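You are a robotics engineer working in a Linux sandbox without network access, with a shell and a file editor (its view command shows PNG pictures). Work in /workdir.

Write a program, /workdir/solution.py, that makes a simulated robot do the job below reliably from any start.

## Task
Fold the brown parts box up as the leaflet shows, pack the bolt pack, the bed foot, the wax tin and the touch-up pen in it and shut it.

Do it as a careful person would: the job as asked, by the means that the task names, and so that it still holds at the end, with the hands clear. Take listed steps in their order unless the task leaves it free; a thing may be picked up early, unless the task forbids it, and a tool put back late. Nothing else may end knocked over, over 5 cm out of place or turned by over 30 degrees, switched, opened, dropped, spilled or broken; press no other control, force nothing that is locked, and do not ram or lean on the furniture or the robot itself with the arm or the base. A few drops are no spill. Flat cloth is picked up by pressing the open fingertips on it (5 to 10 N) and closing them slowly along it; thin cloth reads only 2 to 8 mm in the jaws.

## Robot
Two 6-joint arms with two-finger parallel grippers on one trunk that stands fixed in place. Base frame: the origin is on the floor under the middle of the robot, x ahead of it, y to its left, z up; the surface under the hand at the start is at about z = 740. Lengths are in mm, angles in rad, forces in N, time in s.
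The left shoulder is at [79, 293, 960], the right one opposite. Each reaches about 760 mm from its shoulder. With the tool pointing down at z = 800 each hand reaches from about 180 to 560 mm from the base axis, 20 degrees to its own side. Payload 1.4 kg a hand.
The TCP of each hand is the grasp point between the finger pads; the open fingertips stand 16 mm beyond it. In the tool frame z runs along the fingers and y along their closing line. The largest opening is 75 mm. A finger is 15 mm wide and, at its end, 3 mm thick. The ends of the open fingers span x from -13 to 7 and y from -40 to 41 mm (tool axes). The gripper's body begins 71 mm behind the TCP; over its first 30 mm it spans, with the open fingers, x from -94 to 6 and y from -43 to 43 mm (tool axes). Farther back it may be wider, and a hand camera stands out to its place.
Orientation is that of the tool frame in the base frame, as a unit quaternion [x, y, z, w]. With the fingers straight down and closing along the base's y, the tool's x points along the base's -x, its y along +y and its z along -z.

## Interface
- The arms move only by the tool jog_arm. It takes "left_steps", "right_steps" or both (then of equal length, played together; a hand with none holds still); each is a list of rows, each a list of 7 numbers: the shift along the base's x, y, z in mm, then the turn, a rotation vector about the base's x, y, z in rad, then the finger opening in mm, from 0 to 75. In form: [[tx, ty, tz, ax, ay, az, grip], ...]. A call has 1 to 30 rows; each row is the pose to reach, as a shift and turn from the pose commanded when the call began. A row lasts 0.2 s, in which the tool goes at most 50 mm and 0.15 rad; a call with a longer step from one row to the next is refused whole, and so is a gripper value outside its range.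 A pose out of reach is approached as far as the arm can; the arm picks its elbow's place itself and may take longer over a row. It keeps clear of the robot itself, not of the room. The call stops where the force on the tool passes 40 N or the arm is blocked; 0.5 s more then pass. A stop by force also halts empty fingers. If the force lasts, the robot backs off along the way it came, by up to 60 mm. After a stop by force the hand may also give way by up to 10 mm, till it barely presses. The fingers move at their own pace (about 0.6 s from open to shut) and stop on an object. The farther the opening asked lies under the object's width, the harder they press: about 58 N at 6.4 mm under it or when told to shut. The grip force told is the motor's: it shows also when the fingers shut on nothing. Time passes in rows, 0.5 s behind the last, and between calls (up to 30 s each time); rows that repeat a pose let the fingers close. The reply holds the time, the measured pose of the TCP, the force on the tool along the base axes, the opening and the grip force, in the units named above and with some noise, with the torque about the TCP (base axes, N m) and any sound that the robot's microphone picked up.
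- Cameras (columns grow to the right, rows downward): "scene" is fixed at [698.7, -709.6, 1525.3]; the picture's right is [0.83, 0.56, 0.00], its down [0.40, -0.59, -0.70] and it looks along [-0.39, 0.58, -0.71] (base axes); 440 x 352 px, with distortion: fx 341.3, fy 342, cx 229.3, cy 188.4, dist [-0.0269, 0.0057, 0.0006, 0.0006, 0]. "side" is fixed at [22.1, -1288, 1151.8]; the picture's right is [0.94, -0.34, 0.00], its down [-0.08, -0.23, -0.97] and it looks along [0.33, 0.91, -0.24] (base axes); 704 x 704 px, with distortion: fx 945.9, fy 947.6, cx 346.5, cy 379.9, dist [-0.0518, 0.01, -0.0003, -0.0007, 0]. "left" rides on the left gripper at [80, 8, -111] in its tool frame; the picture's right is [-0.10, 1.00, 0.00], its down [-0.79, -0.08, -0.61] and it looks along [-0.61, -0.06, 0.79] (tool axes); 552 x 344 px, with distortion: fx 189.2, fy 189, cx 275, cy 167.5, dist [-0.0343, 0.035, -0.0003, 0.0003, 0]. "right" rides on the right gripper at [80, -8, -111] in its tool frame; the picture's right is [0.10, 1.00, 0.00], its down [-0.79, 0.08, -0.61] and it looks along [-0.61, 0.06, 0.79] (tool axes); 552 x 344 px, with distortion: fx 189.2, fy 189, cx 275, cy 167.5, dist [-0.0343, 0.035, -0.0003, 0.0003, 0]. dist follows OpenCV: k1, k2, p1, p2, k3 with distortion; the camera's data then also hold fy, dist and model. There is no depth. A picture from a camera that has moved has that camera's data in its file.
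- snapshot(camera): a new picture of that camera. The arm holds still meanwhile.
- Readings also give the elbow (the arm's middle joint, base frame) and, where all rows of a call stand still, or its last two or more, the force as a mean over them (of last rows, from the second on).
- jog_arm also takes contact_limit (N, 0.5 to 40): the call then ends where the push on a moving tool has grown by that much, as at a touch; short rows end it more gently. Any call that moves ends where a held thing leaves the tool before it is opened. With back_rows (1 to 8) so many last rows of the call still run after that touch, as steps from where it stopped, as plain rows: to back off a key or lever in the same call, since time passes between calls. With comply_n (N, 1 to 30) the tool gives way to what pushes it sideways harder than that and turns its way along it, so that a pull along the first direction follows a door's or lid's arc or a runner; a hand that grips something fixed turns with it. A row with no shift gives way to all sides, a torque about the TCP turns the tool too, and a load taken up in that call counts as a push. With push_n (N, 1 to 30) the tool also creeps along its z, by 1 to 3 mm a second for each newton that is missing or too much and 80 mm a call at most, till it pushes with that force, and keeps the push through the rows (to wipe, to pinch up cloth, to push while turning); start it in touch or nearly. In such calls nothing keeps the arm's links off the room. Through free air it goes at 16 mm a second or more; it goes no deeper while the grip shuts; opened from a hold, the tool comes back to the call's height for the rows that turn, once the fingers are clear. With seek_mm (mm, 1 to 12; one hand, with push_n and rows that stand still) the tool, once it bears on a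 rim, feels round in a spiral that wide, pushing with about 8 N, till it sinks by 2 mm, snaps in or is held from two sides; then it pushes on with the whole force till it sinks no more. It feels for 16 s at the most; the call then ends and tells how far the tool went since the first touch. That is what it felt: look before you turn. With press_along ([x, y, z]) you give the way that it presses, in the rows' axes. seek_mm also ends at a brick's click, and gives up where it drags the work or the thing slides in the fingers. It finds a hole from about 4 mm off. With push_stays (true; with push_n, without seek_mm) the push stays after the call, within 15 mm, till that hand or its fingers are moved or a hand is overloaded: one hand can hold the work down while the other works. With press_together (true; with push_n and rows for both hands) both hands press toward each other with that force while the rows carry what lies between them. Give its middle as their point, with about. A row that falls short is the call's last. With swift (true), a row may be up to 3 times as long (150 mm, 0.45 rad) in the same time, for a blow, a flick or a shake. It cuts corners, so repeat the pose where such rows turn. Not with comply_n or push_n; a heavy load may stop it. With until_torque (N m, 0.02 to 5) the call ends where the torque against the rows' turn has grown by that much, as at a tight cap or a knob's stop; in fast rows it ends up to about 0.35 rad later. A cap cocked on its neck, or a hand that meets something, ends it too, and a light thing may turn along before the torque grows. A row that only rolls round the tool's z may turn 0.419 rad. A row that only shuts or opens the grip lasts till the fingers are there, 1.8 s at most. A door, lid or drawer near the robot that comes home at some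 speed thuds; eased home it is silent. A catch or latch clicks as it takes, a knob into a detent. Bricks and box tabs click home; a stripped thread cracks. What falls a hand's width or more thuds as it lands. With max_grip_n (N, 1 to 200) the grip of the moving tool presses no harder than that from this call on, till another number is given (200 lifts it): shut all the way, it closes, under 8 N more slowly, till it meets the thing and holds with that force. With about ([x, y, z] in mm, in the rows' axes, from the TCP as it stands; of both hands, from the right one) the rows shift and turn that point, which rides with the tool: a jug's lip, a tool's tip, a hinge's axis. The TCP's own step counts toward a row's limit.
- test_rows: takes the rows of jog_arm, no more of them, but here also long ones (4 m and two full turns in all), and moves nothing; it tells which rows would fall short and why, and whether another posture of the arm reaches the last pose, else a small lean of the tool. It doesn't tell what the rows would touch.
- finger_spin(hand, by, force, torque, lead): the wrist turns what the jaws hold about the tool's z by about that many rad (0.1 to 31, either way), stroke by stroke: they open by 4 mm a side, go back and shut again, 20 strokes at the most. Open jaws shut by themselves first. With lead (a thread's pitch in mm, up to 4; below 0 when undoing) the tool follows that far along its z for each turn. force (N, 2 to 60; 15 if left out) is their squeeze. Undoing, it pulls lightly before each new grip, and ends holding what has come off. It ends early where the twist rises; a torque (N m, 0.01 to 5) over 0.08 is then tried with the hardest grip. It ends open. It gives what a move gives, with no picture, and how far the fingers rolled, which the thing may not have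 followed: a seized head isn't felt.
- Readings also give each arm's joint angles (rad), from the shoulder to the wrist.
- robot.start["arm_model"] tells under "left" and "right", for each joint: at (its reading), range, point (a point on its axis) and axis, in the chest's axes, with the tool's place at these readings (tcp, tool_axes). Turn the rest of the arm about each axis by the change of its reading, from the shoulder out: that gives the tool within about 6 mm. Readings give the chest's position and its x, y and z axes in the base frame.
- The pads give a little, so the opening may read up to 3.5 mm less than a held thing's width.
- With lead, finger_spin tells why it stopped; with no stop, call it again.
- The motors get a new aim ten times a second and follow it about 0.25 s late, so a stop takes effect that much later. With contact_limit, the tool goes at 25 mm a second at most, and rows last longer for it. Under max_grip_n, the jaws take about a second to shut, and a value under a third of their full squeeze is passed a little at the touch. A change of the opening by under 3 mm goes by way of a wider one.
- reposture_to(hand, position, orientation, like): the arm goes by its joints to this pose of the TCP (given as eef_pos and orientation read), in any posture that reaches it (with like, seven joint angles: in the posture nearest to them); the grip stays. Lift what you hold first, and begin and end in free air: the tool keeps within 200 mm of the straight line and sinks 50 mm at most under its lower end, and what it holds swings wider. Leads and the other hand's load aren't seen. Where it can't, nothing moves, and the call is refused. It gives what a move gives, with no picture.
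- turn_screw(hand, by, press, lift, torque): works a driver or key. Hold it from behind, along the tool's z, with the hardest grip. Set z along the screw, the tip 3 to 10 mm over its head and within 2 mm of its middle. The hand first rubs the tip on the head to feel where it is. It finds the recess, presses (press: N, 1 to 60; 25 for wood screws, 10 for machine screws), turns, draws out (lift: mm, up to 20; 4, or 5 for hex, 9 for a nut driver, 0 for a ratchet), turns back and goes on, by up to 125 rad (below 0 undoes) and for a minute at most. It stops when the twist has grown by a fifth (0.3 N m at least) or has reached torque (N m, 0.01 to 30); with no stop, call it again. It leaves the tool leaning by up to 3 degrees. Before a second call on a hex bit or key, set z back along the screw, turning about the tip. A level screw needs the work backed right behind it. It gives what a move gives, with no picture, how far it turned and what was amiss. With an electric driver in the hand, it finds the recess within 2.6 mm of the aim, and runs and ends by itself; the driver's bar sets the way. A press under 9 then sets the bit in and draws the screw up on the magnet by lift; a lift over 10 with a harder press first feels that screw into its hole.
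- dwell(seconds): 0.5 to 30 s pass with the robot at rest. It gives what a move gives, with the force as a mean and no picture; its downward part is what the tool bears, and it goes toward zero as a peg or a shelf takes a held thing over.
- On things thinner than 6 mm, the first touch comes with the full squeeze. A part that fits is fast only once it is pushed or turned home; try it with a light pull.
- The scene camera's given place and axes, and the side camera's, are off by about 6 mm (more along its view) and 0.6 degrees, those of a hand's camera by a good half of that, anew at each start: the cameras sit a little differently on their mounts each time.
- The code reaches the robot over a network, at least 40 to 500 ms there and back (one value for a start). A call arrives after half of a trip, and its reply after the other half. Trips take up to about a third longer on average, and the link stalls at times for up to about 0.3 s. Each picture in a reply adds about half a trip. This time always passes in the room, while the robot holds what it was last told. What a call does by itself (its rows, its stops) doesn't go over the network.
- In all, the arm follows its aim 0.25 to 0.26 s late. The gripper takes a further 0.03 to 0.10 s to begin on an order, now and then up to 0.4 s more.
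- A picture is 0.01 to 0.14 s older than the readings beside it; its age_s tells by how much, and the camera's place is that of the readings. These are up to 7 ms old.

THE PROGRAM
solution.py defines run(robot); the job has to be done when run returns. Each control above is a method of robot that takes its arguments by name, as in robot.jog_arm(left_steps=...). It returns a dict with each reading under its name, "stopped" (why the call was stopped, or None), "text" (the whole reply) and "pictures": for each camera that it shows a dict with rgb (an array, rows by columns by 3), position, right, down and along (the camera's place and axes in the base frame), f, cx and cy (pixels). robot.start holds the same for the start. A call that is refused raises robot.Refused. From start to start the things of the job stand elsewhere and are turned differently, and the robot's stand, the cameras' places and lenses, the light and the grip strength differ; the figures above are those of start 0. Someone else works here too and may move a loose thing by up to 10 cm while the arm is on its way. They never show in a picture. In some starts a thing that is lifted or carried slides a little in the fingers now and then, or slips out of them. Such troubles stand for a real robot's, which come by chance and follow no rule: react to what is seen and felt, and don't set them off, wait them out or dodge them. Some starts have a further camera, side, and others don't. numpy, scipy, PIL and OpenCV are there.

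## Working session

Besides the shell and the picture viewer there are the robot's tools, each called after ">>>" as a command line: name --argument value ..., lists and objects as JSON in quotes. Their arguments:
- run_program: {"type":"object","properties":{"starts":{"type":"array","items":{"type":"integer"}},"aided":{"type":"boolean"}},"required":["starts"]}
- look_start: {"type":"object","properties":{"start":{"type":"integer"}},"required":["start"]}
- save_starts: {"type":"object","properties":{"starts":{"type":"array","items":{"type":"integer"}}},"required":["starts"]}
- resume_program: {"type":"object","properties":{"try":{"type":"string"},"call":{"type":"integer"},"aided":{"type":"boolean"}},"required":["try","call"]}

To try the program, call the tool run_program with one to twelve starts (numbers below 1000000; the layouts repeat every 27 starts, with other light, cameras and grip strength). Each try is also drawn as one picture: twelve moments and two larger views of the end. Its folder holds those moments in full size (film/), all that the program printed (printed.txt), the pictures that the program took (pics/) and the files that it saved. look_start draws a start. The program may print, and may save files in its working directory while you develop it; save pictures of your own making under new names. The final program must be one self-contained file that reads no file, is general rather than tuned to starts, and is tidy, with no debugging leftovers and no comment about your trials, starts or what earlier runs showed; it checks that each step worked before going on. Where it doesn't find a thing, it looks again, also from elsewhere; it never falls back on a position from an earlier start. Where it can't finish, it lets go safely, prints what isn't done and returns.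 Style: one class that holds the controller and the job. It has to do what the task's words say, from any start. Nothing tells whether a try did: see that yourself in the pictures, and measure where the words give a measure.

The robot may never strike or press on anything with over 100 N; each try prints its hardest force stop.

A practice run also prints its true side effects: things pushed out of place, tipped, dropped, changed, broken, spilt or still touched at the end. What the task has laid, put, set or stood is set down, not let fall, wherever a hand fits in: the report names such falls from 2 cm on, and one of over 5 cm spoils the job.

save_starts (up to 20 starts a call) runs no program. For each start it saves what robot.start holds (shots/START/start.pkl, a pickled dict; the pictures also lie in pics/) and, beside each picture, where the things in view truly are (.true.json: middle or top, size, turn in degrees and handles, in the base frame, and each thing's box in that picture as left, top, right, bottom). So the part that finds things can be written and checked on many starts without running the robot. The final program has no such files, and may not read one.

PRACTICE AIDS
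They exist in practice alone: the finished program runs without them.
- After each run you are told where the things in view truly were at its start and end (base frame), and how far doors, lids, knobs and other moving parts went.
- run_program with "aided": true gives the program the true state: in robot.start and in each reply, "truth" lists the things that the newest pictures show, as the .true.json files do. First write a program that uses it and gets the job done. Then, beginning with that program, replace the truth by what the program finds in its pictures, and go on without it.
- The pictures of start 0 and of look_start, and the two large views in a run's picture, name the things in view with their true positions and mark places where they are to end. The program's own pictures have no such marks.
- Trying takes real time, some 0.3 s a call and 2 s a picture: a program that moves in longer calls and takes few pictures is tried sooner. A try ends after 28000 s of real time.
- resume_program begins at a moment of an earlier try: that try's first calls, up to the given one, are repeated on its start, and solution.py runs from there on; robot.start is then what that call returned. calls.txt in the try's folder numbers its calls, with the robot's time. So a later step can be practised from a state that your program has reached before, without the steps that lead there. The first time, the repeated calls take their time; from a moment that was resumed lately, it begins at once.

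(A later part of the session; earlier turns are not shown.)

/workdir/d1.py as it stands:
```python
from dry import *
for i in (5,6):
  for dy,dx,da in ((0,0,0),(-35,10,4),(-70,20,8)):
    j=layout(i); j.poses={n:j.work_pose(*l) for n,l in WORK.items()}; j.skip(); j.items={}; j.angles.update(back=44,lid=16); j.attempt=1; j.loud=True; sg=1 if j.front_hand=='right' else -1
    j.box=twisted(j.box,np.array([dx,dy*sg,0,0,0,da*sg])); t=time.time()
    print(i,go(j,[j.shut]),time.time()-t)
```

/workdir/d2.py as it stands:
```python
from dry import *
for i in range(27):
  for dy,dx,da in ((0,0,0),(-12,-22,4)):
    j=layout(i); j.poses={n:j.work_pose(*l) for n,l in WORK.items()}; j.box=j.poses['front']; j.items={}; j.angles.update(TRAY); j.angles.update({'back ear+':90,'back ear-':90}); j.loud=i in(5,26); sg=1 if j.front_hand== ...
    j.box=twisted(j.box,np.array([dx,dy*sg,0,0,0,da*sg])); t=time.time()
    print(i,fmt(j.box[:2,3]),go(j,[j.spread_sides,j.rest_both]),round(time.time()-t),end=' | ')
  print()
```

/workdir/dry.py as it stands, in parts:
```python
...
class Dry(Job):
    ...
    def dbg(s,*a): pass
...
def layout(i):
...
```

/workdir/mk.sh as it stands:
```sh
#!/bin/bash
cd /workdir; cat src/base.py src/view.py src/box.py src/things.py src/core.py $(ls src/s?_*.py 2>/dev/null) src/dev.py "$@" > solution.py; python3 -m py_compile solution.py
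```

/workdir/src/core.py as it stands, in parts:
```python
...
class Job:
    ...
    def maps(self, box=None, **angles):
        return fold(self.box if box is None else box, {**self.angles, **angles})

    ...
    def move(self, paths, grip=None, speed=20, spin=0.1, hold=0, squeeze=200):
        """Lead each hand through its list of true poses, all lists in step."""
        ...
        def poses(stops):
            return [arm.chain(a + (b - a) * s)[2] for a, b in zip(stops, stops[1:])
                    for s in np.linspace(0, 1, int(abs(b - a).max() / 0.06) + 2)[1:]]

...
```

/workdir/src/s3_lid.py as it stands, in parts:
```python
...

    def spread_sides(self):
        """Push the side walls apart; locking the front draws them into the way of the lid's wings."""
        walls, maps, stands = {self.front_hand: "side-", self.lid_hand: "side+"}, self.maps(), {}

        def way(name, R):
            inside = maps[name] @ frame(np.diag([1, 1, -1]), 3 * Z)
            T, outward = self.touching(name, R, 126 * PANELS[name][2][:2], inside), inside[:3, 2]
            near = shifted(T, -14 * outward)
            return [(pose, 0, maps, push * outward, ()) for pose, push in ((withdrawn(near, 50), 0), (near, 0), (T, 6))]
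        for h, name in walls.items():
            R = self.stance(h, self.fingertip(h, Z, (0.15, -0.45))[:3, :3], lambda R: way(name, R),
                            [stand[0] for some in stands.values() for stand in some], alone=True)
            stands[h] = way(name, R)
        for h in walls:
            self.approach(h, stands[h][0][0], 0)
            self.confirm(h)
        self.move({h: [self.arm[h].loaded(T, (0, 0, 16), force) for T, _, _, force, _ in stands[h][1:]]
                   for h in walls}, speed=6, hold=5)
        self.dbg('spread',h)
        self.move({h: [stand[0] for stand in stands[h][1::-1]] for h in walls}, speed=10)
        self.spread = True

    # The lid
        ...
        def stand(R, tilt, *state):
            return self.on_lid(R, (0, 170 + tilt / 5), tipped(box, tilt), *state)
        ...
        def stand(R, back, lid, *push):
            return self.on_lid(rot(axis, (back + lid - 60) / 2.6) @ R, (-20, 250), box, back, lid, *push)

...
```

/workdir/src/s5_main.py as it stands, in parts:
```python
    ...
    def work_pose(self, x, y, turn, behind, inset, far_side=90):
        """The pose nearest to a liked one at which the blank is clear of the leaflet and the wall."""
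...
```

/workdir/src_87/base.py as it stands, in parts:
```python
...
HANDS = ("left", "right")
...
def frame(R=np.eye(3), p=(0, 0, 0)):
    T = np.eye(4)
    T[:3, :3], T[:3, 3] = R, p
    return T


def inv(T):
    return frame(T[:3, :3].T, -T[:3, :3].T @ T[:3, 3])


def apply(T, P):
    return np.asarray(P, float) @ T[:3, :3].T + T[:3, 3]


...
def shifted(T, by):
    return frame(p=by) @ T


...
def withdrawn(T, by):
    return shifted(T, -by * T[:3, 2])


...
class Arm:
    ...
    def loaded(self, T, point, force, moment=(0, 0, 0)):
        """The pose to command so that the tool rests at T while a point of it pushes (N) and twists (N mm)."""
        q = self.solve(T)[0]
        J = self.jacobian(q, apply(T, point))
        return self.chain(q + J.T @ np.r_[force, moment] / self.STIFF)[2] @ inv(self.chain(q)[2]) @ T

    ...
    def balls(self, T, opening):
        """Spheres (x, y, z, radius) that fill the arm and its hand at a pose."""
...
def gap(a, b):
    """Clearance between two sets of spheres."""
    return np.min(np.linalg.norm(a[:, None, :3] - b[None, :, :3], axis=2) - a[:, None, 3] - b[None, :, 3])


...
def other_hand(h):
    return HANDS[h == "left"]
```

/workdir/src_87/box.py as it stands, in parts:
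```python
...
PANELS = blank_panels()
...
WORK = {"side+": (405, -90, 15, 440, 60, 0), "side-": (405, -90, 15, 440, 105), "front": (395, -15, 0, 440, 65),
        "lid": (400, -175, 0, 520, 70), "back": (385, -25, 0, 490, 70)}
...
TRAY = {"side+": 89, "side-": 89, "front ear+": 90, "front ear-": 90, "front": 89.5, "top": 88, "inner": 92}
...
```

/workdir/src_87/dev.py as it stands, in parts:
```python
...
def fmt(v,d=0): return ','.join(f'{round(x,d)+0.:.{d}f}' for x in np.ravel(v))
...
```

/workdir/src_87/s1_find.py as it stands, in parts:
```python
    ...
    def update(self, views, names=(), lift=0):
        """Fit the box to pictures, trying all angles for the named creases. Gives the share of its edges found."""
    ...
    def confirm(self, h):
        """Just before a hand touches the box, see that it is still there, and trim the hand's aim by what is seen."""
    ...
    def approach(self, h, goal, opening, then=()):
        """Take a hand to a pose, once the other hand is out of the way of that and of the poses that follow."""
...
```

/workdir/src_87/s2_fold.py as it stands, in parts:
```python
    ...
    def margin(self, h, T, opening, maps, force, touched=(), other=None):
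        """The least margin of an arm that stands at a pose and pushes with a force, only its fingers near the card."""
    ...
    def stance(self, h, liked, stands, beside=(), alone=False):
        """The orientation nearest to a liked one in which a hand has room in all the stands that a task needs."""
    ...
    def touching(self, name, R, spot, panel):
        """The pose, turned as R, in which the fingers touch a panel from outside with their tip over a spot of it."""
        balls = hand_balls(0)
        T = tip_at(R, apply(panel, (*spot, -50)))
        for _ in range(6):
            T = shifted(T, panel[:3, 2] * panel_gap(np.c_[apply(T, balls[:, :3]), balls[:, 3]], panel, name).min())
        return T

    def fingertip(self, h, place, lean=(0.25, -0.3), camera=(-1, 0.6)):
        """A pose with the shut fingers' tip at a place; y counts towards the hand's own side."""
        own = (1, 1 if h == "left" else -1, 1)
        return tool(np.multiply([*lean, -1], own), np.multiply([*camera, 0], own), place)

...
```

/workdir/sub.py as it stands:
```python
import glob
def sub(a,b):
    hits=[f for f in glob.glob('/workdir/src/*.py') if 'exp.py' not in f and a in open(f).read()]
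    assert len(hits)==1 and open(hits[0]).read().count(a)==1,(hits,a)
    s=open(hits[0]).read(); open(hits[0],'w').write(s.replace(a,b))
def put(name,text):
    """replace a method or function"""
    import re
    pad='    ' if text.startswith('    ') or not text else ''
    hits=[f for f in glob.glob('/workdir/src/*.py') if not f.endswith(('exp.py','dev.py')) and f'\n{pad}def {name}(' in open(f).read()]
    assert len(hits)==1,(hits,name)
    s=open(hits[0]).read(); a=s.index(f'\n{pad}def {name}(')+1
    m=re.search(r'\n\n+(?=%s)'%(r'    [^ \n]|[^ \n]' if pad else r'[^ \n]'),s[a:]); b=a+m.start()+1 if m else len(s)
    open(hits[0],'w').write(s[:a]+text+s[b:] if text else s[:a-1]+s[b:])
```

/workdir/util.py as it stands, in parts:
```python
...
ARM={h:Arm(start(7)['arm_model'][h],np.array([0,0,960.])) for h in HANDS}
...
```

```bash
cd /workdir; cat > d3.py <<'E'
from dry import *
j=layout(5); j.poses={n:j.work_pose(*l) for n,l in WORK.items()}; j.box=j.poses['front']; j.items={}; j.angles.update(TRAY); j.angles.update({'back ear+':90,'back ear-':90}); maps=j.maps()
def way(name,R):
    inside = maps[name] @ frame(np.diag([1, 1, -1]), 3 * Z)
    T, outward = j.touching(name, R, 126 * PANELS[name][2][:2], inside), inside[:3, 2]
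    near = shifted(T, -14 * outward)
    return [(pose, 0, maps, push * outward, ()) for pose, push in ((withdrawn(near, 50), 0), (near, 0), (T, 6))]
ok={}
for h in HANDS:
  for name in ('side-','side+'):
    L=[]
    for lx,ly,c in product((-.3,0,.3),(-.2,-.5,-.9),((-1,0),(-1,1),(0,1),(-1,-1),(0,-1))):
        R=j.fingertip(h,Z,(lx,ly),c)[:3,:3]; W=way(name,R); m=min(j.margin(h,*s) for s in W)
        if m>0: L.append((round(m),lx,ly,c,np.vstack([ARM[h].balls(s[0],0) for s in W]),fmt(apply(inv(j.box)@W[2][0],(0,0,16)))))
    ok[h,name]=L; print(h,name,[l[:4] for l in L])
for a,b in (('side-','side+'),('side+','side-')):
    P=sorted(((min(r[0],l[0],round(gap(r[4],l[4])-30)),r[1:4],l[1:4],r[5],l[5]) for r in ok['right',a] for l in ok['left',b]),reverse=True)
    print(a,b,*P[:6],sep='\n')
E
python3 d3.py
```

```text
left side- [(9, -0.3, -0.2, (-1, 0)), (10, -0.3, -0.2, (-1, 1)), (8, -0.3, -0.2, (0, 1)), (8, -0.3, -0.2, (-1, -1)), (6, -0.3, -0.5, (-1, 0)), (8, -0.3, -0.5, (-1, 1)), (5, -0.3, -0.5, (0, 1)), (2, -0.3, -0.5, (-1, -1)), (1, -0.3, -0.9, (-1, 0)), (4, -0.3, -0.9, (-1, 1)), (5, 0, -0.2, (-1, 0)), (6, 0, -0.2, (-1, 1)), (5, 0, -0.2, (0, 1)), (5, 0, -0.2, (-1, -1)), (1, 0, -0.5, (-1, 0)), (4, 0, -0.5, (-1, 1)), (2, 0, -0.5, (0, 1)), (0, 0, -0.5, (-1, -1)), (3, 0.3, -0.2, (-1, 1)), (2, 0.3, -0.2, (0, 1)), (2, 0.3, -0.2, (-1, -1)), (1, 0.3, -0.5, (-1, 1))]
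left side+ [(5, 0, -0.2, (-1, 0)), (5, 0, -0.2, (0, 1)), (1, 0, -0.2, (-1, -1)), (4, 0, -0.5, (-1, 1)), (2, 0, -0.5, (0, 1)), (8, 0.3, -0.2, (-1, 0)), (10, 0.3, -0.2, (-1, 1)), (8, 0.3, -0.2, (0, 1)), (4, 0.3, -0.2, (-1, -1)), (3, 0.3, -0.5, (-1, 0)), (8, 0.3, -0.5, (-1, 1)), (5, 0.3, -0.5, (0, 1)), (3, 0.3, -0.9, (-1, 1))]
right side- [(9, -0.3, -0.2, (-1, 0)), (10, -0.3, -0.2, (-1, 1)), (8, -0.3, -0.2, (0, 1)), (8, -0.3, -0.2, (-1, -1)), (6, -0.3, -0.5, (-1, 0)), (8, -0.3, -0.5, (-1, 1)), (5, -0.3, -0.5, (0, 1)), (0, -0.3, -0.9, (-1, 0)), (4, -0.3, -0.9, (-1, 1)), (5, 0, -0.2, (-1, 0)), (6, 0, -0.2, (-1, 1)), (5, 0, -0.2, (0, 1)), (5, 0, -0.2, (-1, -1)), (1, 0, -0.5, (-1, 0)), (4, 0, -0.5, (-1, 1)), (2, 0, -0.5, (0, 1)), (0, 0, -0.5, (-1, -1)), (3, 0.3, -0.2, (-1, 1)), (2, 0.3, -0.2, (0, 1)), (2, 0.3, -0.2, (-1, -1)), (1, 0.3, -0.5, (-1, 1))]
right side+ [(5, 0, -0.2, (-1, 0)), (6, 0, -0.2, (-1, 1)), (5, 0, -0.2, (0, 1)), (1, 0, -0.2, (-1, -1)), (4, 0, -0.5, (-1, 1)), (2, 0, -0.5, (0, 1)), (8, 0.3, -0.2, (-1, 0)), (10, 0.3, -0.2, (-1, 1)), (8, 0.3, -0.2, (0, 1)), (4, 0.3, -0.2, (-1, -1)), (3, 0.3, -0.5, (-1, 0)), (8, 0.3, -0.5, (-1, 1)), (5, 0.3, -0.5, (0, 1)), (3, 0.3, -0.9, (-1, 1))]
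side-
side+
(2, (0.3, -0.2, (-1, -1)), (0.3, -0.5, (-1, 1)), '-78,0,36', '80,0,36')
(2, (0.3, -0.2, (-1, -1)), (0.3, -0.9, (-1, 1)), '-78,0,36', '79,0,36')
(2, (0.3, -0.2, (-1, -1)), (0, -0.5, (-1, 1)), '-78,0,36', '76,0,36')
(2, (0, -0.5, (0, 1)), (0.3, -0.9, (-1, 1)), '-84,0,36', '79,0,36')
(2, (0, -0.5, (0, 1)), (0, -0.5, (-1, 1)), '-84,0,36', '76,0,36')
(1, (0.3, -0.5, (-1, 1)), (0.3, -0.9, (-1, 1)), '-78,0,36', '79,0,36')
side+
side-
(2, (0.3, -0.5, (-1, 1)), (0.3, -0.2, (-1, -1)), '80,0,36', '-78,0,36')
(2, (0.3, -0.9, (-1, 1)), (0.3, -0.2, (-1, -1)), '79,0,36', '-78,0,36')
(2, (0.3, -0.9, (-1, 1)), (0, -0.5, (0, 1)), '79,0,36', '-84,0,36')
(2, (0, -0.5, (-1, 1)), (0.3, -0.2, (-1, -1)), '76,0,36', '-78,0,36')
(2, (0, -0.5, (-1, 1)), (0, -0.5, (0, 1)), '76,0,36', '-84,0,36')
(1, (0.3, -0.9, (-1, 1)), (0.3, -0.5, (-1, 1)), '79,0,36', '-78,0,36')
```

```bash
cd /workdir; cat > e.py <<'E'
from sub import *
put('spread_sides','''    def spread_sides(self):
        """Push the side walls apart; locking the front draws them into the way of the lid's wings."""
        maps, ways = self.maps(), {}

        def way(name, R):
            inside = maps[name] @ frame(np.diag([1, 1, -1]), 3 * Z)
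            T, out = self.touching(name, R, 130 * PANELS[name][2][:2], inside), inside[:3, 2]
            near = shifted(T, -14 * out)
            return [(T, 0, maps, push * out, [name]) for T, push in ((withdrawn(near, 50), 0), (near, 0), (T, 6))]
        for h, name, lean in ((self.front_hand, "side-", 0), (self.lid_hand, "side+", 0.35)):
            R = self.stance(h, self.fingertip(h, Z, (lean, -0.65), (-1, 1))[:3, :3], lambda R: way(name, R),
                            [stand[0] for stand in ways.get(self.front_hand, [])], alone=True)
            ways[h] = way(name, R)
        for h in ways:
            self.approach(h, ways[h][0][0], 0)
            self.confirm(h)
        self.move({h: [self.arm[h].loaded(T, (0, 0, 16), force) for T, _, _, force, _ in ways[h][1:]] for h in ways},
                  speed=6, hold=5)
        self.dbg('spread',h); self.dbg('spread',other_hand(h))
        self.move({h: [stand[0] for stand in ways[h][1::-1]] for h in ways}, speed=10)
        self.spread = True
''')
E
python3 e.py; sed -i 's/for i in range(27)/for i in (0,5,7,8,10,26)/' d2.py; python3 d2.py
```

```text
0 395,-15  1 | 0 373,-27  1 | 
stance right 15 z 0.0,0.5,-0.8 cam -0.8,-0.5,-0.4
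stance left 11 z -0.1,-0.7,-0.7 cam -0.8,0.4,-0.3
5 395,-15  1 | stance right 14 z 0.0,0.5,-0.8 cam -0.5,-0.7,-0.5
stance left 9 z -0.2,-0.7,-0.7 cam -0.7,0.6,-0.4
5 373,-27  1 | 
7 398,-15  1 | 7 376,-27  1 | 
8 413,-15  1 | 8 391,-27  0 | 
10 408,-15  1 | 10 386,-27  0 | 
stance left 15 z 0.0,-0.5,-0.8 cam -0.8,0.5,-0.4
stance right 11 z -0.1,0.7,-0.7 cam -0.8,-0.4,-0.3
26 395,15  1 | stance left 14 z 0.0,-0.5,-0.8 cam -0.5,0.7,-0.5
stance right 9 z -0.2,0.7,-0.7 cam -0.7,-0.6,-0.4
26 373,27  1 | 
```

```bash
cd /workdir; sed -n 123,140p src/base.py; cat > d3.py <<'E'
from dry import *
j=layout(5); j.poses={n:j.work_pose(*l) for n,l in WORK.items()}; j.box=j.poses['front']; j.items={}; j.angles.update(TRAY); j.angles.update({'back ear+':90,'back ear-':90}); maps=j.maps()
def way(name,R):
    inside = maps[name] @ frame(np.diag([1, 1, -1]), 3 * Z)
    T, outward = j.touching(name, R, 130 * PANELS[name][2][:2], inside), inside[:3, 2]
    near = shifted(T, -14 * outward)
    return [(pose, 0, maps, push * outward, [name]) for pose, push in ((withdrawn(near, 50), 0), (near, 0), (T, 6))]
ok={}
for h in HANDS:
  for name in ('side-','side+'):
    L=[]
    for lx,ly,c in product((0,.15,.3),(-.3,-.65,-1.),((-1,0),(-1,1),(0,1),(-1,-1))):
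        R=j.fingertip(h,Z,(lx,ly),c)[:3,:3]; W=way(name,R); m=min(j.margin(h,*s) for s in W)
        if m>0: L.append((round(m),lx,ly,c,np.vstack([ARM[h].balls(s[0],0) for s in W]),fmt(apply(inv(j.box)@W[2][0],(0,0,16))),fmt(apply(inv(j.box)@ARM[h].loaded(W[2][0],(0,0,16),W[2][3]),(0,0,16)))))
    ok[h,name]=L
for a,b in (('side-','side+'),):
    P=sorted(((min(r[0],l[0],round(gap(r[4],l[4])-30)),r[1:4],l[1:4],r[5],l[5],r[6],l[6]) for r in ok['right',a] for l in ok['left',b]),reverse=True)
    print(a,b,*P[:5],*[p for p in P if p[2][0]==.3][:8],sep='\n')
E
python3 d3.py
```

```text
def hand_balls(opening):
    """Spheres (x, y, z, radius) that fill the gripper and its camera, in the tool's frame."""
    finger = [(3, 2, 13, 3), (-5, 2, 13, 3), (2, 3, 3, 4), (-12, 3, 3, 4), (1, 4, -9, 5), (-11, 4, -9, 5),
              (-22, 4, -9, 5), (0, 6, -22, 7), (-16, 6, -22, 7), (-31, 6, -22, 7), (-3, 9, -37, 10),
              (-22, 9, -37, 10), (-42, 9, -37, 10), (-6, 13, -56, 14), (-32, 13, -56, 14),
              (-58, 13, -56, 14), (-83, 13, -61, 14)]
    balls = [(x, s * (y + opening / 2), z, r) for s in (1, -1) for x, y, z, r in finger]
    balls += [(x, y, -76, 17) for x in (-8, -44, -80) for y in (-30, 0, 30)]
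    balls += [(-44, 0, z, 31) for z in (-105, -135, -165, -190)]
    balls += [(-82, 0, -97, 18), (10, 0, -122, 10), (35, 0, -122, 10), (60, 0, -122, 12), (88, 0, -120, 25)]
    return np.array(balls, float)


class Arm:
    """Kinematics, springiness and bulk of one arm, in the base frame."""
    USED = [0, 1, 3, 4, 5, 6]
    LEVEL = np.array([0, 0, np.pi / 2, 0, np.pi / 2, 0])
    STIFF = np.array([80, 80, 80, 10, 10, 10]) * 1e3
side-
side+
(39, (0.3, -0.65, (0, 1)), (0.15, -0.65, (-1, 1)), '-80,0,40', '78,0,40', '-121,-11,22', '127,1,59')
(37, (0.3, -0.65, (0, 1)), (0, -0.65, (-1, 1)), '-80,0,40', '76,0,40', '-121,-11,22', '124,1,53')
(37, (0.15, -0.65, (0, 1)), (0, -0.65, (-1, 1)), '-82,0,40', '76,0,40', '-127,-12,25', '124,1,53')
(36, (0.3, -0.65, (0, 1)), (0, -0.65, (0, 1)), '-80,0,40', '84,0,40', '-121,-11,22', '133,0,59')
(35, (0.3, -0.65, (0, 1)), (0, -1.0, (0, 1)), '-80,0,40', '83,0,40', '-121,-11,22', '132,3,60')
(30, (0.3, -0.65, (0, 1)), (0.3, -0.65, (-1, 1)), '-80,0,40', '81,0,40', '-121,-11,22', '129,2,63')
(30, (0.3, -1.0, (0, 1)), (0.3, -0.65, (-1, 1)), '-78,0,40', '81,0,40', '-121,-8,21', '129,2,63')
(29, (0.15, -1.0, (0, 1)), (0.3, -0.65, (-1, 1)), '-80,0,40', '81,0,40', '-127,-9,24', '129,2,63')
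(22, (0.3, -0.3, (-1, -1)), (0.3, -0.65, (-1, 1)), '-80,0,40', '81,0,40', '-126,-11,26', '129,2,63')
(21, (0.3, -1.0, (0, 1)), (0.3, -0.3, (-1, 1)), '-78,0,40', '82,0,40', '-121,-8,21', '128,-2,61')
(18, (0, -1.0, (0, 1)), (0.3, -0.65, (-1, 1)), '-83,0,40', '81,0,40', '-131,-10,28', '129,2,63')
(17, (0.3, -0.3, (-1, -1)), (0.3, -1.0, (-1, 1)), '-80,0,40', '79,0,40', '-126,-11,26', '126,5,61')
(17, (0.3, -0.65, (0, 1)), (0.3, -1.0, (-1, 1)), '-80,0,40', '79,0,40', '-121,-11,22', '126,5,61')
```

```bash
cd /workdir; cat > e.py <<'E'
from sub import *
sub("(lean, -0.65), (-1, 1))","(lean, -0.6), (-0.1, 1))")
sub("130 * PANELS","122 * PANELS")
sub("(near, 0), (T, 6))]","(near, 0), (T, 5))]")
sub('"side+", 0.35))','"side+", 0.25))')
sub("(withdrawn(near, 50), 0), (near","(withdrawn(near, 60), 0), (near")
E
python3 e.py; python3 d2.py; cat > x.py <<'E'
VERBOSE=('half','tuck','pressed','drawn','guide','spread','raised')
E
./mk.sh x.py; python3 d1.py | cut -c1-150 | tail -8; python3 dry.py 3 | cut -c1-600
```

```text
0 395,-15  2 | 0 373,-27  1 | 
stance right 15 z 0.0,0.5,-0.9 cam -0.1,-0.9,-0.5
stance left 1 z -0.1,-0.7,-0.7 cam -0.5,0.7,-0.5
5 395,-15  2 | stance right 15 z 0.0,0.5,-0.9 cam -0.1,-0.9,-0.5
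stance left 8 z -0.3,-0.7,-0.7 cam -0.6,0.7,-0.4
5 373,-27  1 | 
7 398,-15  3 | 7 376,-27  1 | 
8 413,-15  2 | 8 391,-27  2 | 
10 408,-15  2 | 10 386,-27  1 | 
stance left 15 z 0.0,-0.5,-0.9 cam -0.1,0.9,-0.5
stance right 1 z -0.1,0.7,-0.7 cam -0.5,-0.7,-0.5
26 395,15  2 | stance left 15 z 0.0,-0.5,-0.9 cam -0.1,0.9,-0.5
stance right 8 z -0.3,0.7,-0.7 cam -0.6,-0.7,-0.4
26 373,27  1 | 
stance left -5 z 0.8,-0.3,-0.5 cam -0.4,-0.9,-0.1
6  4.758246183395386
stance right 15 z 0.1,0.9,-0.5 cam -1.0,0.2,0.1
stance left -5 z 0.7,-0.2,-0.7 cam -0.4,-0.9,-0.2
6  4.185085296630859
stance right 15 z 0.1,0.9,-0.5 cam -1.0,0.2,0.1
stance left -2 z 0.7,-0.2,-0.7 cam -0.4,-0.9,-0.2
6  4.094331741333008
3 pack>390,-460 foot>510,-460 pfe+:r-3/42 pfe+:r-3/42 bs+:l-50/62t45 pfe-:r-3/42 pfe-:r-3/42 bs-:l-55/58t25 fe+:-8/138 fe-:-3/138 be+:-8/150 be+:88/156 be-:2/150 binner:r-55/-45t25 bw+:l-45/58t35 bw-:l-50/49t45 sw-:l0/36 bflap:l-55/53t25 pack>433,-25 foot>339,-58  tin>339,11  pen>388,-25 t=1228 n=436 cpu=34
```

```bash
cd /workdir; cat > e.py <<'E'
from sub import *
sub("(lean, -0.6), (-0.1, 1))","(0.2, -0.65), (camera, 1))")
sub('for h, name, lean in ((self.front_hand, "side-", 0), (self.lid_hand, "side+", 0.25)):','for h, name, camera in ((self.front_hand, "side-", 0), (self.lid_hand, "side+", -0.7)):')
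E
python3 e.py; python3 d2.py
```

```text
0 395,-15  0 | 0 373,-27  0 | 
stance right 15 z 0.2,0.5,-0.8 cam 0.1,-0.8,-0.5
stance left 13 z 0.0,-0.5,-0.8 cam -0.7,0.6,-0.4
5 395,-15  0 | stance right 15 z 0.2,0.5,-0.8 cam 0.1,-0.8,-0.5
stance left 13 z 0.0,-0.5,-0.8 cam -0.7,0.6,-0.4
5 373,-27  0 | 
7 398,-15  0 | 7 376,-27  0 | 
8 413,-15  0 | 8 391,-27  0 | 
10 408,-15  0 | 10 386,-27  0 | 
stance left 15 z 0.2,-0.5,-0.8 cam 0.1,0.8,-0.5
stance right 13 z 0.0,0.5,-0.8 cam -0.7,-0.6,-0.4
26 395,15  0 | stance left 15 z 0.2,-0.5,-0.8 cam 0.1,0.8,-0.5
stance right 13 z 0.2,0.7,-0.7 cam -0.6,-0.5,-0.6
26 373,27  0 | 
```

```bash
cd /workdir; ./mk.sh x.py
```

```text
(no output)
```

>>> run_program --starts '[256,236,262,264,265,266,267,268,269,270,275,287]' --aided true

```text
start 256: the program ran to its end; ended at 1572 s after 979 calls; force stops 0; side effects: none; picture: runs/088_start256/film.png
truly, at the start (base frame, mm): brown parts box middle [497.0, -41.0, 741.0], turned -26.0 degrees; bolt pack middle [521.0, -368.0, 751.0], turned -1.0 degrees; brown parts box inside top [498.0, -39.0, 743.0], turned -26.0 degrees; bed foot middle [401.0, -446.0, 751.0], turned -60.0 degrees; wax tin middle [371.0, 194.0, 750.0], turned -58.0 degrees; touch-up pen middle [371.0, 299.0, 749.0], turned 131.0 degrees; brown parts box left side middle [392.0, 11.0, 741.0], turned to 0.0 degrees (shut 90.0, open 0.0); brown parts box left back ear middle [446.0, 120.0, 741.0], turned to 0.0 degrees (shut 90.0, open 0.0); brown parts box left front ear middle [338.0, -99.0, 741.0], turned to -0.0 degrees (shut 90.0, open 0.0); brown parts box left lid wing middle [508.0, 224.0, 741.0], turned to 0.0 degrees (shut 90.0, open 0.0); brown parts box back wall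 middle [551.0, 69.0, 741.0], turned to -0.0 degrees (shut 90.0, open 0.0); brown parts box front wall middle [443.0, -150.0, 741.0], turned to -0.0 degrees (shut 90.0, open 0.0); brown parts box lid middle [603.0, 174.0, 741.0], turned to 0.0 degrees (shut 90.0, open 0.0); brown parts box wall top middle [430.0, -176.0, 741.0], turned to -0.0 degrees (shut 90.0, open 0.0); brown parts box inner wall middle [417.0, -202.0, 741.0], turned to 0.0 degrees (shut 90.0, open 0.0); brown parts box right side middle [602.0, -93.0, 741.0], turned to 0.0 degrees (shut 90.0, open 0.0)
truly, at the end (base frame, mm): brown parts box middle [401.0, -19.0, 741.0], turned 3.0 degrees; brown parts box wall top middle [406.0, -112.0, 793.0], turned to 81.6 degrees (shut 90.0, open 0.0); brown parts box front wall middle [406.0, -115.0, 767.0], turned to 89.5 degrees (shut 90.0, open 0.0); brown parts box inner wall middle [406.0, -108.0, 768.0], turned to 97.5 degrees (shut 90.0, open 0.0); brown parts box back wall middle [397.0, 78.0, 767.0], turned to 90.5 degrees (shut 90.0, open 0.0); brown parts box lid middle [401.0, -14.0, 789.0], turned to 91.6 degrees (shut 90.0, open 0.0); brown parts box left lid wing middle [314.0, -21.0, 769.0], turned to 88.0 degrees (shut 90.0, open 0.0); brown parts box left side middle [310.0, -23.0, 767.0], turned to 89.5 degrees (shut 90.0, open 0.0); brown parts box right side middle [493.0, -14.0, 767.0], turned to 89.5 degrees (shut 90.0, open 0.0)
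truly, parts that move: brown parts box left side turns from 90 (shut) to 0 (open) degrees: 0 at the start, -0.2 to 146.5 on the way, 89.5 at the end; brown parts box left back ear turns from 90 (shut) to 0 (open) degrees: 0 at the start, -24.9 to 149.8 on the way, 90 at the end; brown parts box left front ear turns from 90 (shut) to 0 (open) degrees: -0 at the start, -26.2 to 137.6 on the way, 89.6 at the end; brown parts box left lid wing turns from 90 (shut) to 0 (open) degrees: 0 at the start, 0 to 146.5 on the way, 88 at the end; brown parts box back wall turns from 90 (shut) to 0 (open) degrees: -0 at the start, -2.8 to 90.6 on the way, 90.5 at the end; brown parts box front wall turns from 90 (shut) to 0 (open) degrees: -0 at the start, -1.8 to 90.5 on the way, 89.5 at the end; brown parts box lid turns from 90 (shut) to 0 (open) degrees: 0 at the start, -2.4 to 91.6 on the way, 91.6 at the end; brown parts box wall top turns from 90 (shut) to 0 (open) degrees: -0 at the start, -0 to 97.6 on the way, 81.6 at the end
Trouble in putting the bolt pack aside: an item slipped from the fingers.
Trouble in packing the bolt pack: the bolt pack has moved.

start 236: the program ran to its end; ended at 1508 s after 879 calls; force stops 0; side effects: none; picture: runs/088_start236/film.png
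truly, at the start (base frame, mm): brown parts box middle [390.0, 10.0, 741.0], turned -5.0 degrees; bolt pack middle [640.0, -359.0, 751.0], turned 83.0 degrees; brown parts box inside top [390.0, 12.0, 743.0], turned -5.0 degrees; bed foot middle [376.0, -290.0, 751.0], turned -102.0 degrees; wax tin middle [506.0, 474.0, 750.0], turned -141.0 degrees; touch-up pen middle [358.0, 450.0, 749.0], turned 121.0 degrees; brown parts box left front ear middle [263.0, -102.0, 741.0], turned to -0.0 degrees (shut 90.0, open 0.0); brown parts box left lid wing middle [303.0, 261.0, 741.0], turned to 0.0 degrees (shut 90.0, open 0.0); brown parts box wall top middle [377.0, -141.0, 741.0], turned to -0.0 degrees (shut 90.0, open 0.0); brown parts box front wall middle [380.0, -112.0, 741.0], turned to -0.0 degrees (shut 90.0, open 0.0); brown parts box inner wall middle [375.0, -169.0, 741.0], turned to 0.0 degrees (shut 90.0, open 0.0); brown parts box lid middle [410.0, 248.0, 741.0], turned to 0.0 degrees (shut 90.0, open 0.0); brown parts box left back ear middle [283.0, 141.0, 741.0], turned to 0.0 degrees (shut 90.0, open 0.0); brown parts box back wall middle [400.0, 132.0, 741.0], turned to -0.0 degrees (shut 90.0, open 0.0); brown parts box left side middle [273.0, 20.0, 741.0], turned to 0.0 degrees (shut 90.0, open 0.0); brown parts box lid flap middle [419.0, 360.0, 741.0], turned to 0.0 degrees (shut 90.0, open 0.0)
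truly, at the end (base frame, mm): brown parts box middle [388.0, -26.0, 741.0], turned 3.0 degrees; bed foot middle [346.0, -63.0, 754.0], turned 4.0 degrees; brown parts box wall top middle [394.0, -119.0, 793.0], turned to 81.6 degrees (shut 90.0, open 0.0); brown parts box lid flap middle [394.0, -111.0, 781.0], turned to 89.2 degrees (shut 90.0, open 0.0); brown parts box front wall middle [394.0, -123.0, 767.0], turned to 89.5 degrees (shut 90.0, open 0.0); brown parts box back wall middle [383.0, 72.0, 767.0], turned to 87.3 degrees (shut 90.0, open 0.0); brown parts box lid middle [388.0, -19.0, 797.0], turned to 89.8 degrees (shut 90.0, open 0.0); brown parts box left lid wing middle [301.0, -28.0, 777.0], turned to 88.5 degrees (shut 90.0, open 0.0); brown parts box left side middle [297.0, -32.0, 767.0], turned to 89.5 degrees (shut 90.0, open 0.0); brown parts box right lid wing middle [476.0, -18.0, 777.0], turned to 87.9 degrees (shut 90.0, open 0.0); brown parts box right side middle [480.0, -20.0, 767.0], turned to 89.5 degrees (shut 90.0, open 0.0)
truly, parts that move: brown parts box left front ear turns from 90 (shut) to 0 (open) degrees: -0 at the start, -26.4 to 137.2 on the way, 89.6 at the end; brown parts box left lid wing turns from 90 (shut) to 0 (open) degrees: 0 at the start, 0 to 148.5 on the way, 88.5 at the end; brown parts box wall top turns from 90 (shut) to 0 (open) degrees: -0 at the start, -0 to 97 on the way, 81.6 at the end; brown parts box front wall turns from 90 (shut) to 0 (open) degrees: -0 at the start, -3 to 90.5 on the way, 89.5 at the end; brown parts box inner wall turns from 90 (shut) to 0 (open) degrees: 0 at the start, 0 to 108.4 on the way, 97.5 at the end; brown parts box lid turns from 90 (shut) to 0 (open) degrees: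 0 at the start, -4.9 to 91.5 on the way, 89.8 at the end; brown parts box left back ear turns from 90 (shut) to 0 (open) degrees: 0 at the start, -25.2 to 149.4 on the way, 89.4 at the end; brown parts box back wall turns from 90 (shut) to 0 (open) degrees: -0 at the start, -7 to 90.5 on the way, 87.3 at the end

start 262: the program ran to its end; ended at 1734 s after 844 calls; force stops 1, the hardest at 43 N; side effects: none; picture: runs/088_start262/film.png
truly, at the start (base frame, mm): brown parts box middle [485.0, -220.0, 741.0], turned 22.0 degrees; bolt pack middle [538.0, -541.0, 751.0], turned -25.0 degrees; brown parts box inside top [484.0, -219.0, 743.0], turned 22.0 degrees; bed foot middle [438.0, -484.0, 751.0], turned 154.0 degrees; wax tin middle [364.0, 190.0, 750.0], turned 124.0 degrees; touch-up pen middle [562.0, 201.0, 749.0], turned 74.0 degrees; brown parts box left lid wing middle [295.0, -34.0, 741.0], turned to 0.0 degrees (shut 90.0, open 0.0); brown parts box lid flap middle [354.0, 106.0, 741.0], turned to 0.0 degrees (shut 90.0, open 0.0); brown parts box lid middle [396.0, 2.0, 741.0], turned to 0.0 degrees (shut 90.0, open 0.0); brown parts box left back ear middle [331.0, -150.0, 741.0], turned to 0.0 degrees (shut 90.0, open 0.0); brown parts box right lid wing middle [494.0, 45.0, 741.0], turned to 0.0 degrees (shut 90.0, open 0.0); brown parts box back wall middle [440.0, -107.0, 741.0], turned to -0.0 degrees (shut 90.0, open 0.0); brown parts box right back ear middle [548.0, -64.0, 741.0], turned to 0.0 degrees (shut 90.0, open 0.0); brown parts box left side middle [376.0, -264.0, 741.0], turned to 0.0 degrees (shut 90.0, open 0.0); brown parts box left front ear middle [422.0, -377.0, 741.0], turned to -0.0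 degrees (shut 90.0, open 0.0); brown parts box right side middle [594.0, -177.0, 741.0], turned to 0.0 degrees (shut 90.0, open 0.0)
truly, at the end (base frame, mm): brown parts box middle [485.0, -123.0, 741.0], turned 26.0 degrees; bolt pack middle [545.0, -100.0, 754.0], turned 121.0 degrees; brown parts box inside top [485.0, -121.0, 743.0], turned 26.0 degrees; bed foot middle [510.0, -179.0, 754.0], turned -61.0 degrees; wax tin middle [457.0, -159.0, 753.0], turned 141.0 degrees; touch-up pen middle [516.0, -124.0, 752.0], turned 41.0 degrees; brown parts box lid flap middle [345.0, 170.0, 791.0], turned to 84.8 degrees (shut 90.0, open 0.0); brown parts box left side middle [402.0, -162.0, 767.0], turned to 88.8 degrees (shut 90.0, open 0.0); brown parts box right lid wing middle [463.0, 127.0, 789.0], turned to 87.7 degrees (shut 90.0, open 0.0); brown parts box wall top middle [526.0, -207.0, 793.0], turned to 80.3 degrees (shut 90.0, open 0.0); brown parts box lid middle [385.0, 86.0, 769.0], turned to -31.3 degrees (shut 90.0, open 0.0); brown parts box inner wall middle [524.0, -204.0, 769.0], turned to 98.8 degrees (shut 90.0, open 0.0); brown parts box front wall middle [527.0, -210.0, 767.0], turned to 89.5 degrees (shut 90.0, open 0.0); brown parts box left lid wing middle [304.0, 51.0, 789.0], turned to 84.6 degrees (shut 90.0, open 0.0); brown parts box left back ear middle [388.0, -65.0, 768.0], turned to 88.7 degrees (shut 90.0, open 0.0); brown parts box back wall middle [434.0, -16.0, 755.0], turned to 31.8 degrees (shut 90.0, open 0.0)
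truly, parts that move: brown parts box left lid wing turns from 90 (shut) to 0 (open) degrees: 0 at the start, 0 to 142.4 on the way, 84.6 at the end; brown parts box lid flap turns from 90 (shut) to 0 (open) degrees: 0 at the start, 0 to 142.1 on the way, 84.8 at the end; brown parts box lid turns from 90 (shut) to 0 (open) degrees: 0 at the start, -58.4 to 14.3 on the way, -31.3 at the end; brown parts box left back ear turns from 90 (shut) to 0 (open) degrees: 0 at the start, -24 to 150 on the way, 88.7 at the end; brown parts box right lid wing turns from 90 (shut) to 0 (open) degrees: 0 at the start, 0 to 147.5 on the way, 87.7 at the end; brown parts box back wall turns from 90 (shut) to 0 (open) degrees: -0 at the start, -2.8 to 91.5 on the way, 31.8 at the end; brown parts box right back ear turns from 90 (shut) to 0 (open) degrees: 0 at the start, -41.6 to 151.6 on the way, 90.2 at the end; brown parts box left side turns from 90 (shut) to 0 (open) degrees: 0 at the start, -0.1 to 146.1 on the way, 88.8 at the end
Trouble in putting the touch-up pen aside: the touch-up pen has moved.
Trouble in shutting the lid: a hand met something.
Trouble in shutting the lid: the left hand found no clear way.
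Trouble in shutting the lid: the left hand has no room.
Trouble in shutting the lid: the left hand has no room.

start 264: the program ran to its end; ended at 1581 s after 919 calls; force stops 0; side effects: none; picture: runs/088_start264/film.png
truly, at the start (base frame, mm): brown parts box middle [406.0, -161.0, 741.0], turned 13.0 degrees; bolt pack middle [598.0, -382.0, 751.0], turned -116.0 degrees; brown parts box inside top [406.0, -159.0, 743.0], turned 13.0 degrees; bed foot middle [464.0, -422.0, 751.0], turned 81.0 degrees; wax tin middle [578.0, 293.0, 750.0], turned -156.0 degrees; touch-up pen middle [339.0, 332.0, 749.0], turned 105.0 degrees; brown parts box lid middle [350.0, 72.0, 741.0], turned to 0.0 degrees (shut 90.0, open 0.0); brown parts box left lid wing middle [246.0, 50.0, 741.0], turned to 0.0 degrees (shut 90.0, open 0.0); brown parts box lid flap middle [324.0, 181.0, 741.0], turned to 0.0 degrees (shut 90.0, open 0.0); brown parts box right lid wing middle [454.0, 100.0, 741.0], turned to 0.0 degrees (shut 90.0, open 0.0); brown parts box back wall middle [378.0, -42.0, 741.0], turned to -0.0 degrees (shut 90.0, open 0.0); brown parts box left back ear middle [264.0, -70.0, 741.0], turned to 0.0 degrees (shut 90.0, open 0.0); brown parts box right back ear middle [492.0, -15.0, 741.0], turned to 0.0 degrees (shut 90.0, open 0.0); brown parts box left front ear middle [321.0, -307.0, 741.0], turned to -0.0 degrees (shut 90.0, open 0.0); brown parts box left side middle [292.0, -188.0, 741.0], turned to 0.0 degrees (shut 90.0, open 0.0); brown parts box inner wall middle [448.0, -335.0, 741.0], turned to 0.0 degrees (shut 90.0, open 0.0)
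truly, at the end (base frame, mm): brown parts box middle [389.0, -17.0, 741.0], turned 2.0 degrees; brown parts box wall top middle [392.0, -111.0, 793.0], turned to 78.8 degrees (shut 90.0, open 0.0); brown parts box front wall middle [392.0, -114.0, 767.0], turned to 89.6 degrees (shut 90.0, open 0.0); brown parts box inner wall middle [391.0, -107.0, 769.0], turned to 100.2 degrees (shut 90.0, open 0.0); brown parts box back wall middle [386.0, 79.0, 767.0], turned to 90.5 degrees (shut 90.0, open 0.0); brown parts box lid middle [389.0, -13.0, 789.0], turned to 91.6 degrees (shut 90.0, open 0.0); brown parts box left lid wing middle [301.0, -18.0, 769.0], turned to 88.2 degrees (shut 90.0, open 0.0); brown parts box left side middle [297.0, -20.0, 767.0], turned to 89.5 degrees (shut 90.0, open 0.0); brown parts box right lid wing middle [477.0, -13.0, 769.0], turned to 88.0 degrees (shut 90.0, open 0.0); brown parts box right side middle [481.0, -15.0, 767.0], turned to 89.5 degrees (shut 90.0, open 0.0); leaflet middle [722.0, -89.0, 873.0], turned -92.0 degrees
truly, parts that move: brown parts box lid turns from 90 (shut) to 0 (open) degrees: 0 at the start, -5.2 to 91.6 on the way, 91.6 at the end; brown parts box left lid wing turns from 90 (shut) to 0 (open) degrees: 0 at the start, 0 to 147.9 on the way, 88.2 at the end; brown parts box lid flap turns from 90 (shut) to 0 (open) degrees: 0 at the start, 0 to 142.9 on the way, 88.7 at the end; brown parts box right lid wing turns from 90 (shut) to 0 (open) degrees: 0 at the start, 0 to 147.3 on the way, 88 at the end; brown parts box back wall turns from 90 (shut) to 0 (open) degrees: -0 at the start, -3.1 to 90.5 on the way, 90.5 at the end; brown parts box left back ear turns from 90 (shut) to 0 (open) degrees: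 0 at the start, -25.3 to 149.9 on the way, 90 at the end; brown parts box right back ear turns from 90 (shut) to 0 (open) degrees: 0 at the start, -41.3 to 152.7 on the way, 90.2 at the end; brown parts box left front ear turns from 90 (shut) to 0 (open) degrees: -0 at the start, -26.7 to 137.6 on the way, 89.6 at the end
Trouble in folding the wing+: the left hand cannot reach far enough.

start 265: the program ran to its end; ended at 1783 s after 973 calls; force stops 0; side effects: none; picture: runs/088_start265/film.png
truly, at the start (base frame, mm): brown parts box middle [415.0, 0.0, 741.0], turned 18.0 degrees; bolt pack middle [598.0, -339.0, 751.0], turned -12.0 degrees; brown parts box inside top [414.0, 1.0, 743.0], turned 18.0 degrees; bed foot middle [352.0, -385.0, 751.0], turned 106.0 degrees; wax tin middle [612.0, 327.0, 750.0], turned -178.0 degrees; touch-up pen middle [479.0, 389.0, 749.0], turned 105.0 degrees; brown parts box back wall middle [376.0, 116.0, 741.0], turned to -0.0 degrees (shut 90.0, open 0.0); brown parts box left back ear middle [265.0, 78.0, 741.0], turned to 0.0 degrees (shut 90.0, open 0.0); brown parts box left lid wing middle [236.0, 196.0, 741.0], turned to 0.0 degrees (shut 90.0, open 0.0); brown parts box lid middle [339.0, 227.0, 741.0], turned to 0.0 degrees (shut 90.0, open 0.0); brown parts box left front ear middle [342.0, -153.0, 741.0], turned to -0.0 degrees (shut 90.0, open 0.0); brown parts box left side middle [303.0, -37.0, 741.0], turned to 0.0 degrees (shut 90.0, open 0.0); brown parts box right back ear middle [487.0, 152.0, 741.0], turned to 0.0 degrees (shut 90.0, open 0.0); brown parts box right lid wing middle [439.0, 264.0, 741.0], turned to 0.0 degrees (shut 90.0, open 0.0); brown parts box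 front wall middle [453.0, -116.0, 741.0], turned to -0.0 degrees (shut 90.0, open 0.0); brown parts box lid flap middle [303.0, 334.0, 741.0], turned to 0.0 degrees (shut 90.0, open 0.0)
truly, at the end (base frame, mm): brown parts box middle [391.0, -27.0, 741.0], turned 2.0 degrees; brown parts box wall top middle [395.0, -120.0, 793.0], turned to 80.1 degrees (shut 90.0, open 0.0); brown parts box front wall middle [395.0, -123.0, 767.0], turned to 89.5 degrees (shut 90.0, open 0.0); brown parts box inner wall middle [394.0, -116.0, 769.0], turned to 99.0 degrees (shut 90.0, open 0.0); brown parts box back wall middle [387.0, 70.0, 767.0], turned to 90.5 degrees (shut 90.0, open 0.0); brown parts box lid middle [390.0, -22.0, 789.0], turned to 91.6 degrees (shut 90.0, open 0.0); brown parts box left lid wing middle [303.0, -29.0, 769.0], turned to 88.0 degrees (shut 90.0, open 0.0); brown parts box left side middle [299.0, -31.0, 767.0], turned to 89.5 degrees (shut 90.0, open 0.0); brown parts box right lid wing middle [478.0, -21.0, 769.0], turned to 88.0 degrees (shut 90.0, open 0.0); brown parts box right side middle [482.0, -23.0, 767.0], turned to 89.5 degrees (shut 90.0, open 0.0)
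truly, parts that move: brown parts box back wall turns from 90 (shut) to 0 (open) degrees: -0 at the start, -2.8 to 90.5 on the way, 90.5 at the end; brown parts box left back ear turns from 90 (shut) to 0 (open) degrees: 0 at the start, -36.5 to 149.7 on the way, 90 at the end; brown parts box left lid wing turns from 90 (shut) to 0 (open) degrees: 0 at the start, 0 to 145.7 on the way, 88 at the end; brown parts box lid turns from 90 (shut) to 0 (open) degrees: 0 at the start, -5.2 to 91.6 on the way, 91.6 at the end; brown parts box left front ear turns from 90 (shut) to 0 (open) degrees: -0 at the start, -36.8 to 137.4 on the way, 89.6 at the end; brown parts box left side turns from 90 (shut) to 0 (open) degrees: 0 at the start, -0.1 to 149.9 on the way, 89.5 at the end; brown parts box right back ear turns from 90 (shut) to 0 (open) degrees: 0 at the start, -38.3 to 153.4 on the way, 90.4 at the end; brown parts box right lid wing turns from 90 (shut) to 0 (open) degrees: 0 at the start, 0 to 147 on the way, 88 at the end
Trouble in folding the side+: the left hand cannot reach far enough.

start 266: the program ran to its end; ended at 1994 s after 977 calls; force stops 0; side effects: none; picture: runs/088_start266/film.png
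truly, at the start (base frame, mm): brown parts box middle [507.0, -58.0, 741.0], turned 2.0 degrees; bolt pack middle [514.0, -434.0, 751.0], turned -30.0 degrees; brown parts box inside top [506.0, -56.0, 743.0], turned 2.0 degrees; bed foot middle [378.0, -322.0, 751.0], turned 94.0 degrees; wax tin middle [778.0, 403.0, 750.0], turned -121.0 degrees; touch-up pen middle [455.0, 452.0, 749.0], turned 62.0 degrees; brown parts box left side middle [389.0, -63.0, 741.0], turned to 0.0 degrees (shut 90.0, open 0.0); brown parts box left front ear middle [395.0, -185.0, 741.0], turned to -0.0 degrees (shut 90.0, open 0.0); brown parts box left back ear middle [384.0, 59.0, 741.0], turned to 0.0 degrees (shut 90.0, open 0.0); brown parts box front wall middle [512.0, -180.0, 741.0], turned to -0.0 degrees (shut 90.0, open 0.0); brown parts box wall top middle [513.0, -209.0, 741.0], turned to -0.0 degrees (shut 90.0, open 0.0); brown parts box inner wall middle [514.0, -237.0, 741.0], turned to 0.0 degrees (shut 90.0, open 0.0); brown parts box back wall middle [501.0, 64.0, 741.0], turned to -0.0 degrees (shut 90.0, open 0.0); brown parts box lid flap middle [492.0, 293.0, 741.0], turned to 0.0 degrees (shut 90.0, open 0.0); brown parts box left lid wing middle [389.0, 180.0, 741.0], turned to 0.0 degrees (shut 90.0, open 0.0); brown parts box right side middle [624.0, -53.0, 741.0], turned to 0.0 degrees (shut 90.0, open 0.0)
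truly, at the end (base frame, mm): brown parts box middle [390.0, -23.0, 741.0], turned 3.0 degrees; brown parts box wall top middle [395.0, -116.0, 793.0], turned to 80.7 degrees (shut 90.0, open 0.0); brown parts box front wall middle [396.0, -119.0, 767.0], turned to 89.5 degrees (shut 90.0, open 0.0); brown parts box inner wall middle [395.0, -112.0, 768.0], turned to 98.4 degrees (shut 90.0, open 0.0); brown parts box back wall middle [385.0, 74.0, 767.0], turned to 90.5 degrees (shut 90.0, open 0.0); brown parts box lid middle [390.0, -18.0, 789.0], turned to 91.6 degrees (shut 90.0, open 0.0); brown parts box left lid wing middle [303.0, -25.0, 769.0], turned to 88.0 degrees (shut 90.0, open 0.0); brown parts box left side middle [299.0, -28.0, 767.0], turned to 89.5 degrees (shut 90.0, open 0.0); brown parts box right side middle [482.0, -18.0, 767.0], turned to 89.5 degrees (shut 90.0, open 0.0)
truly, parts that move: brown parts box left side turns from 90 (shut) to 0 (open) degrees: 0 at the start, -0.3 to 147.3 on the way, 89.5 at the end; brown parts box left front ear turns from 90 (shut) to 0 (open) degrees: -0 at the start, -27.9 to 137.6 on the way, 89.6 at the end; brown parts box left back ear turns from 90 (shut) to 0 (open) degrees: 0 at the start, -27.5 to 150.3 on the way, 90 at the end; brown parts box front wall turns from 90 (shut) to 0 (open) degrees: -0 at the start, -17 to 90.5 on the way, 89.5 at the end; brown parts box wall top turns from 90 (shut) to 0 (open) degrees: -0 at the start, -0 to 98.3 on the way, 80.7 at the end; brown parts box inner wall turns from 90 (shut) to 0 (open) degrees: 0 at the start, 0 to 109.5 on the way, 98.4 at the end; brown parts box back wall turns from 90 (shut) to 0 (open) degrees: -0 at the start, -2.8 to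 90.5 on the way, 90.5 at the end; brown parts box lid flap turns from 90 (shut) to 0 (open) degrees: 0 at the start, 0 to 144.1 on the way, 88.7 at the end

start 267: the program ran to its end; ended at 1801 s after 1028 calls; force stops 1, the hardest at 40 N; side effects: none; picture: runs/088_start267/film.png
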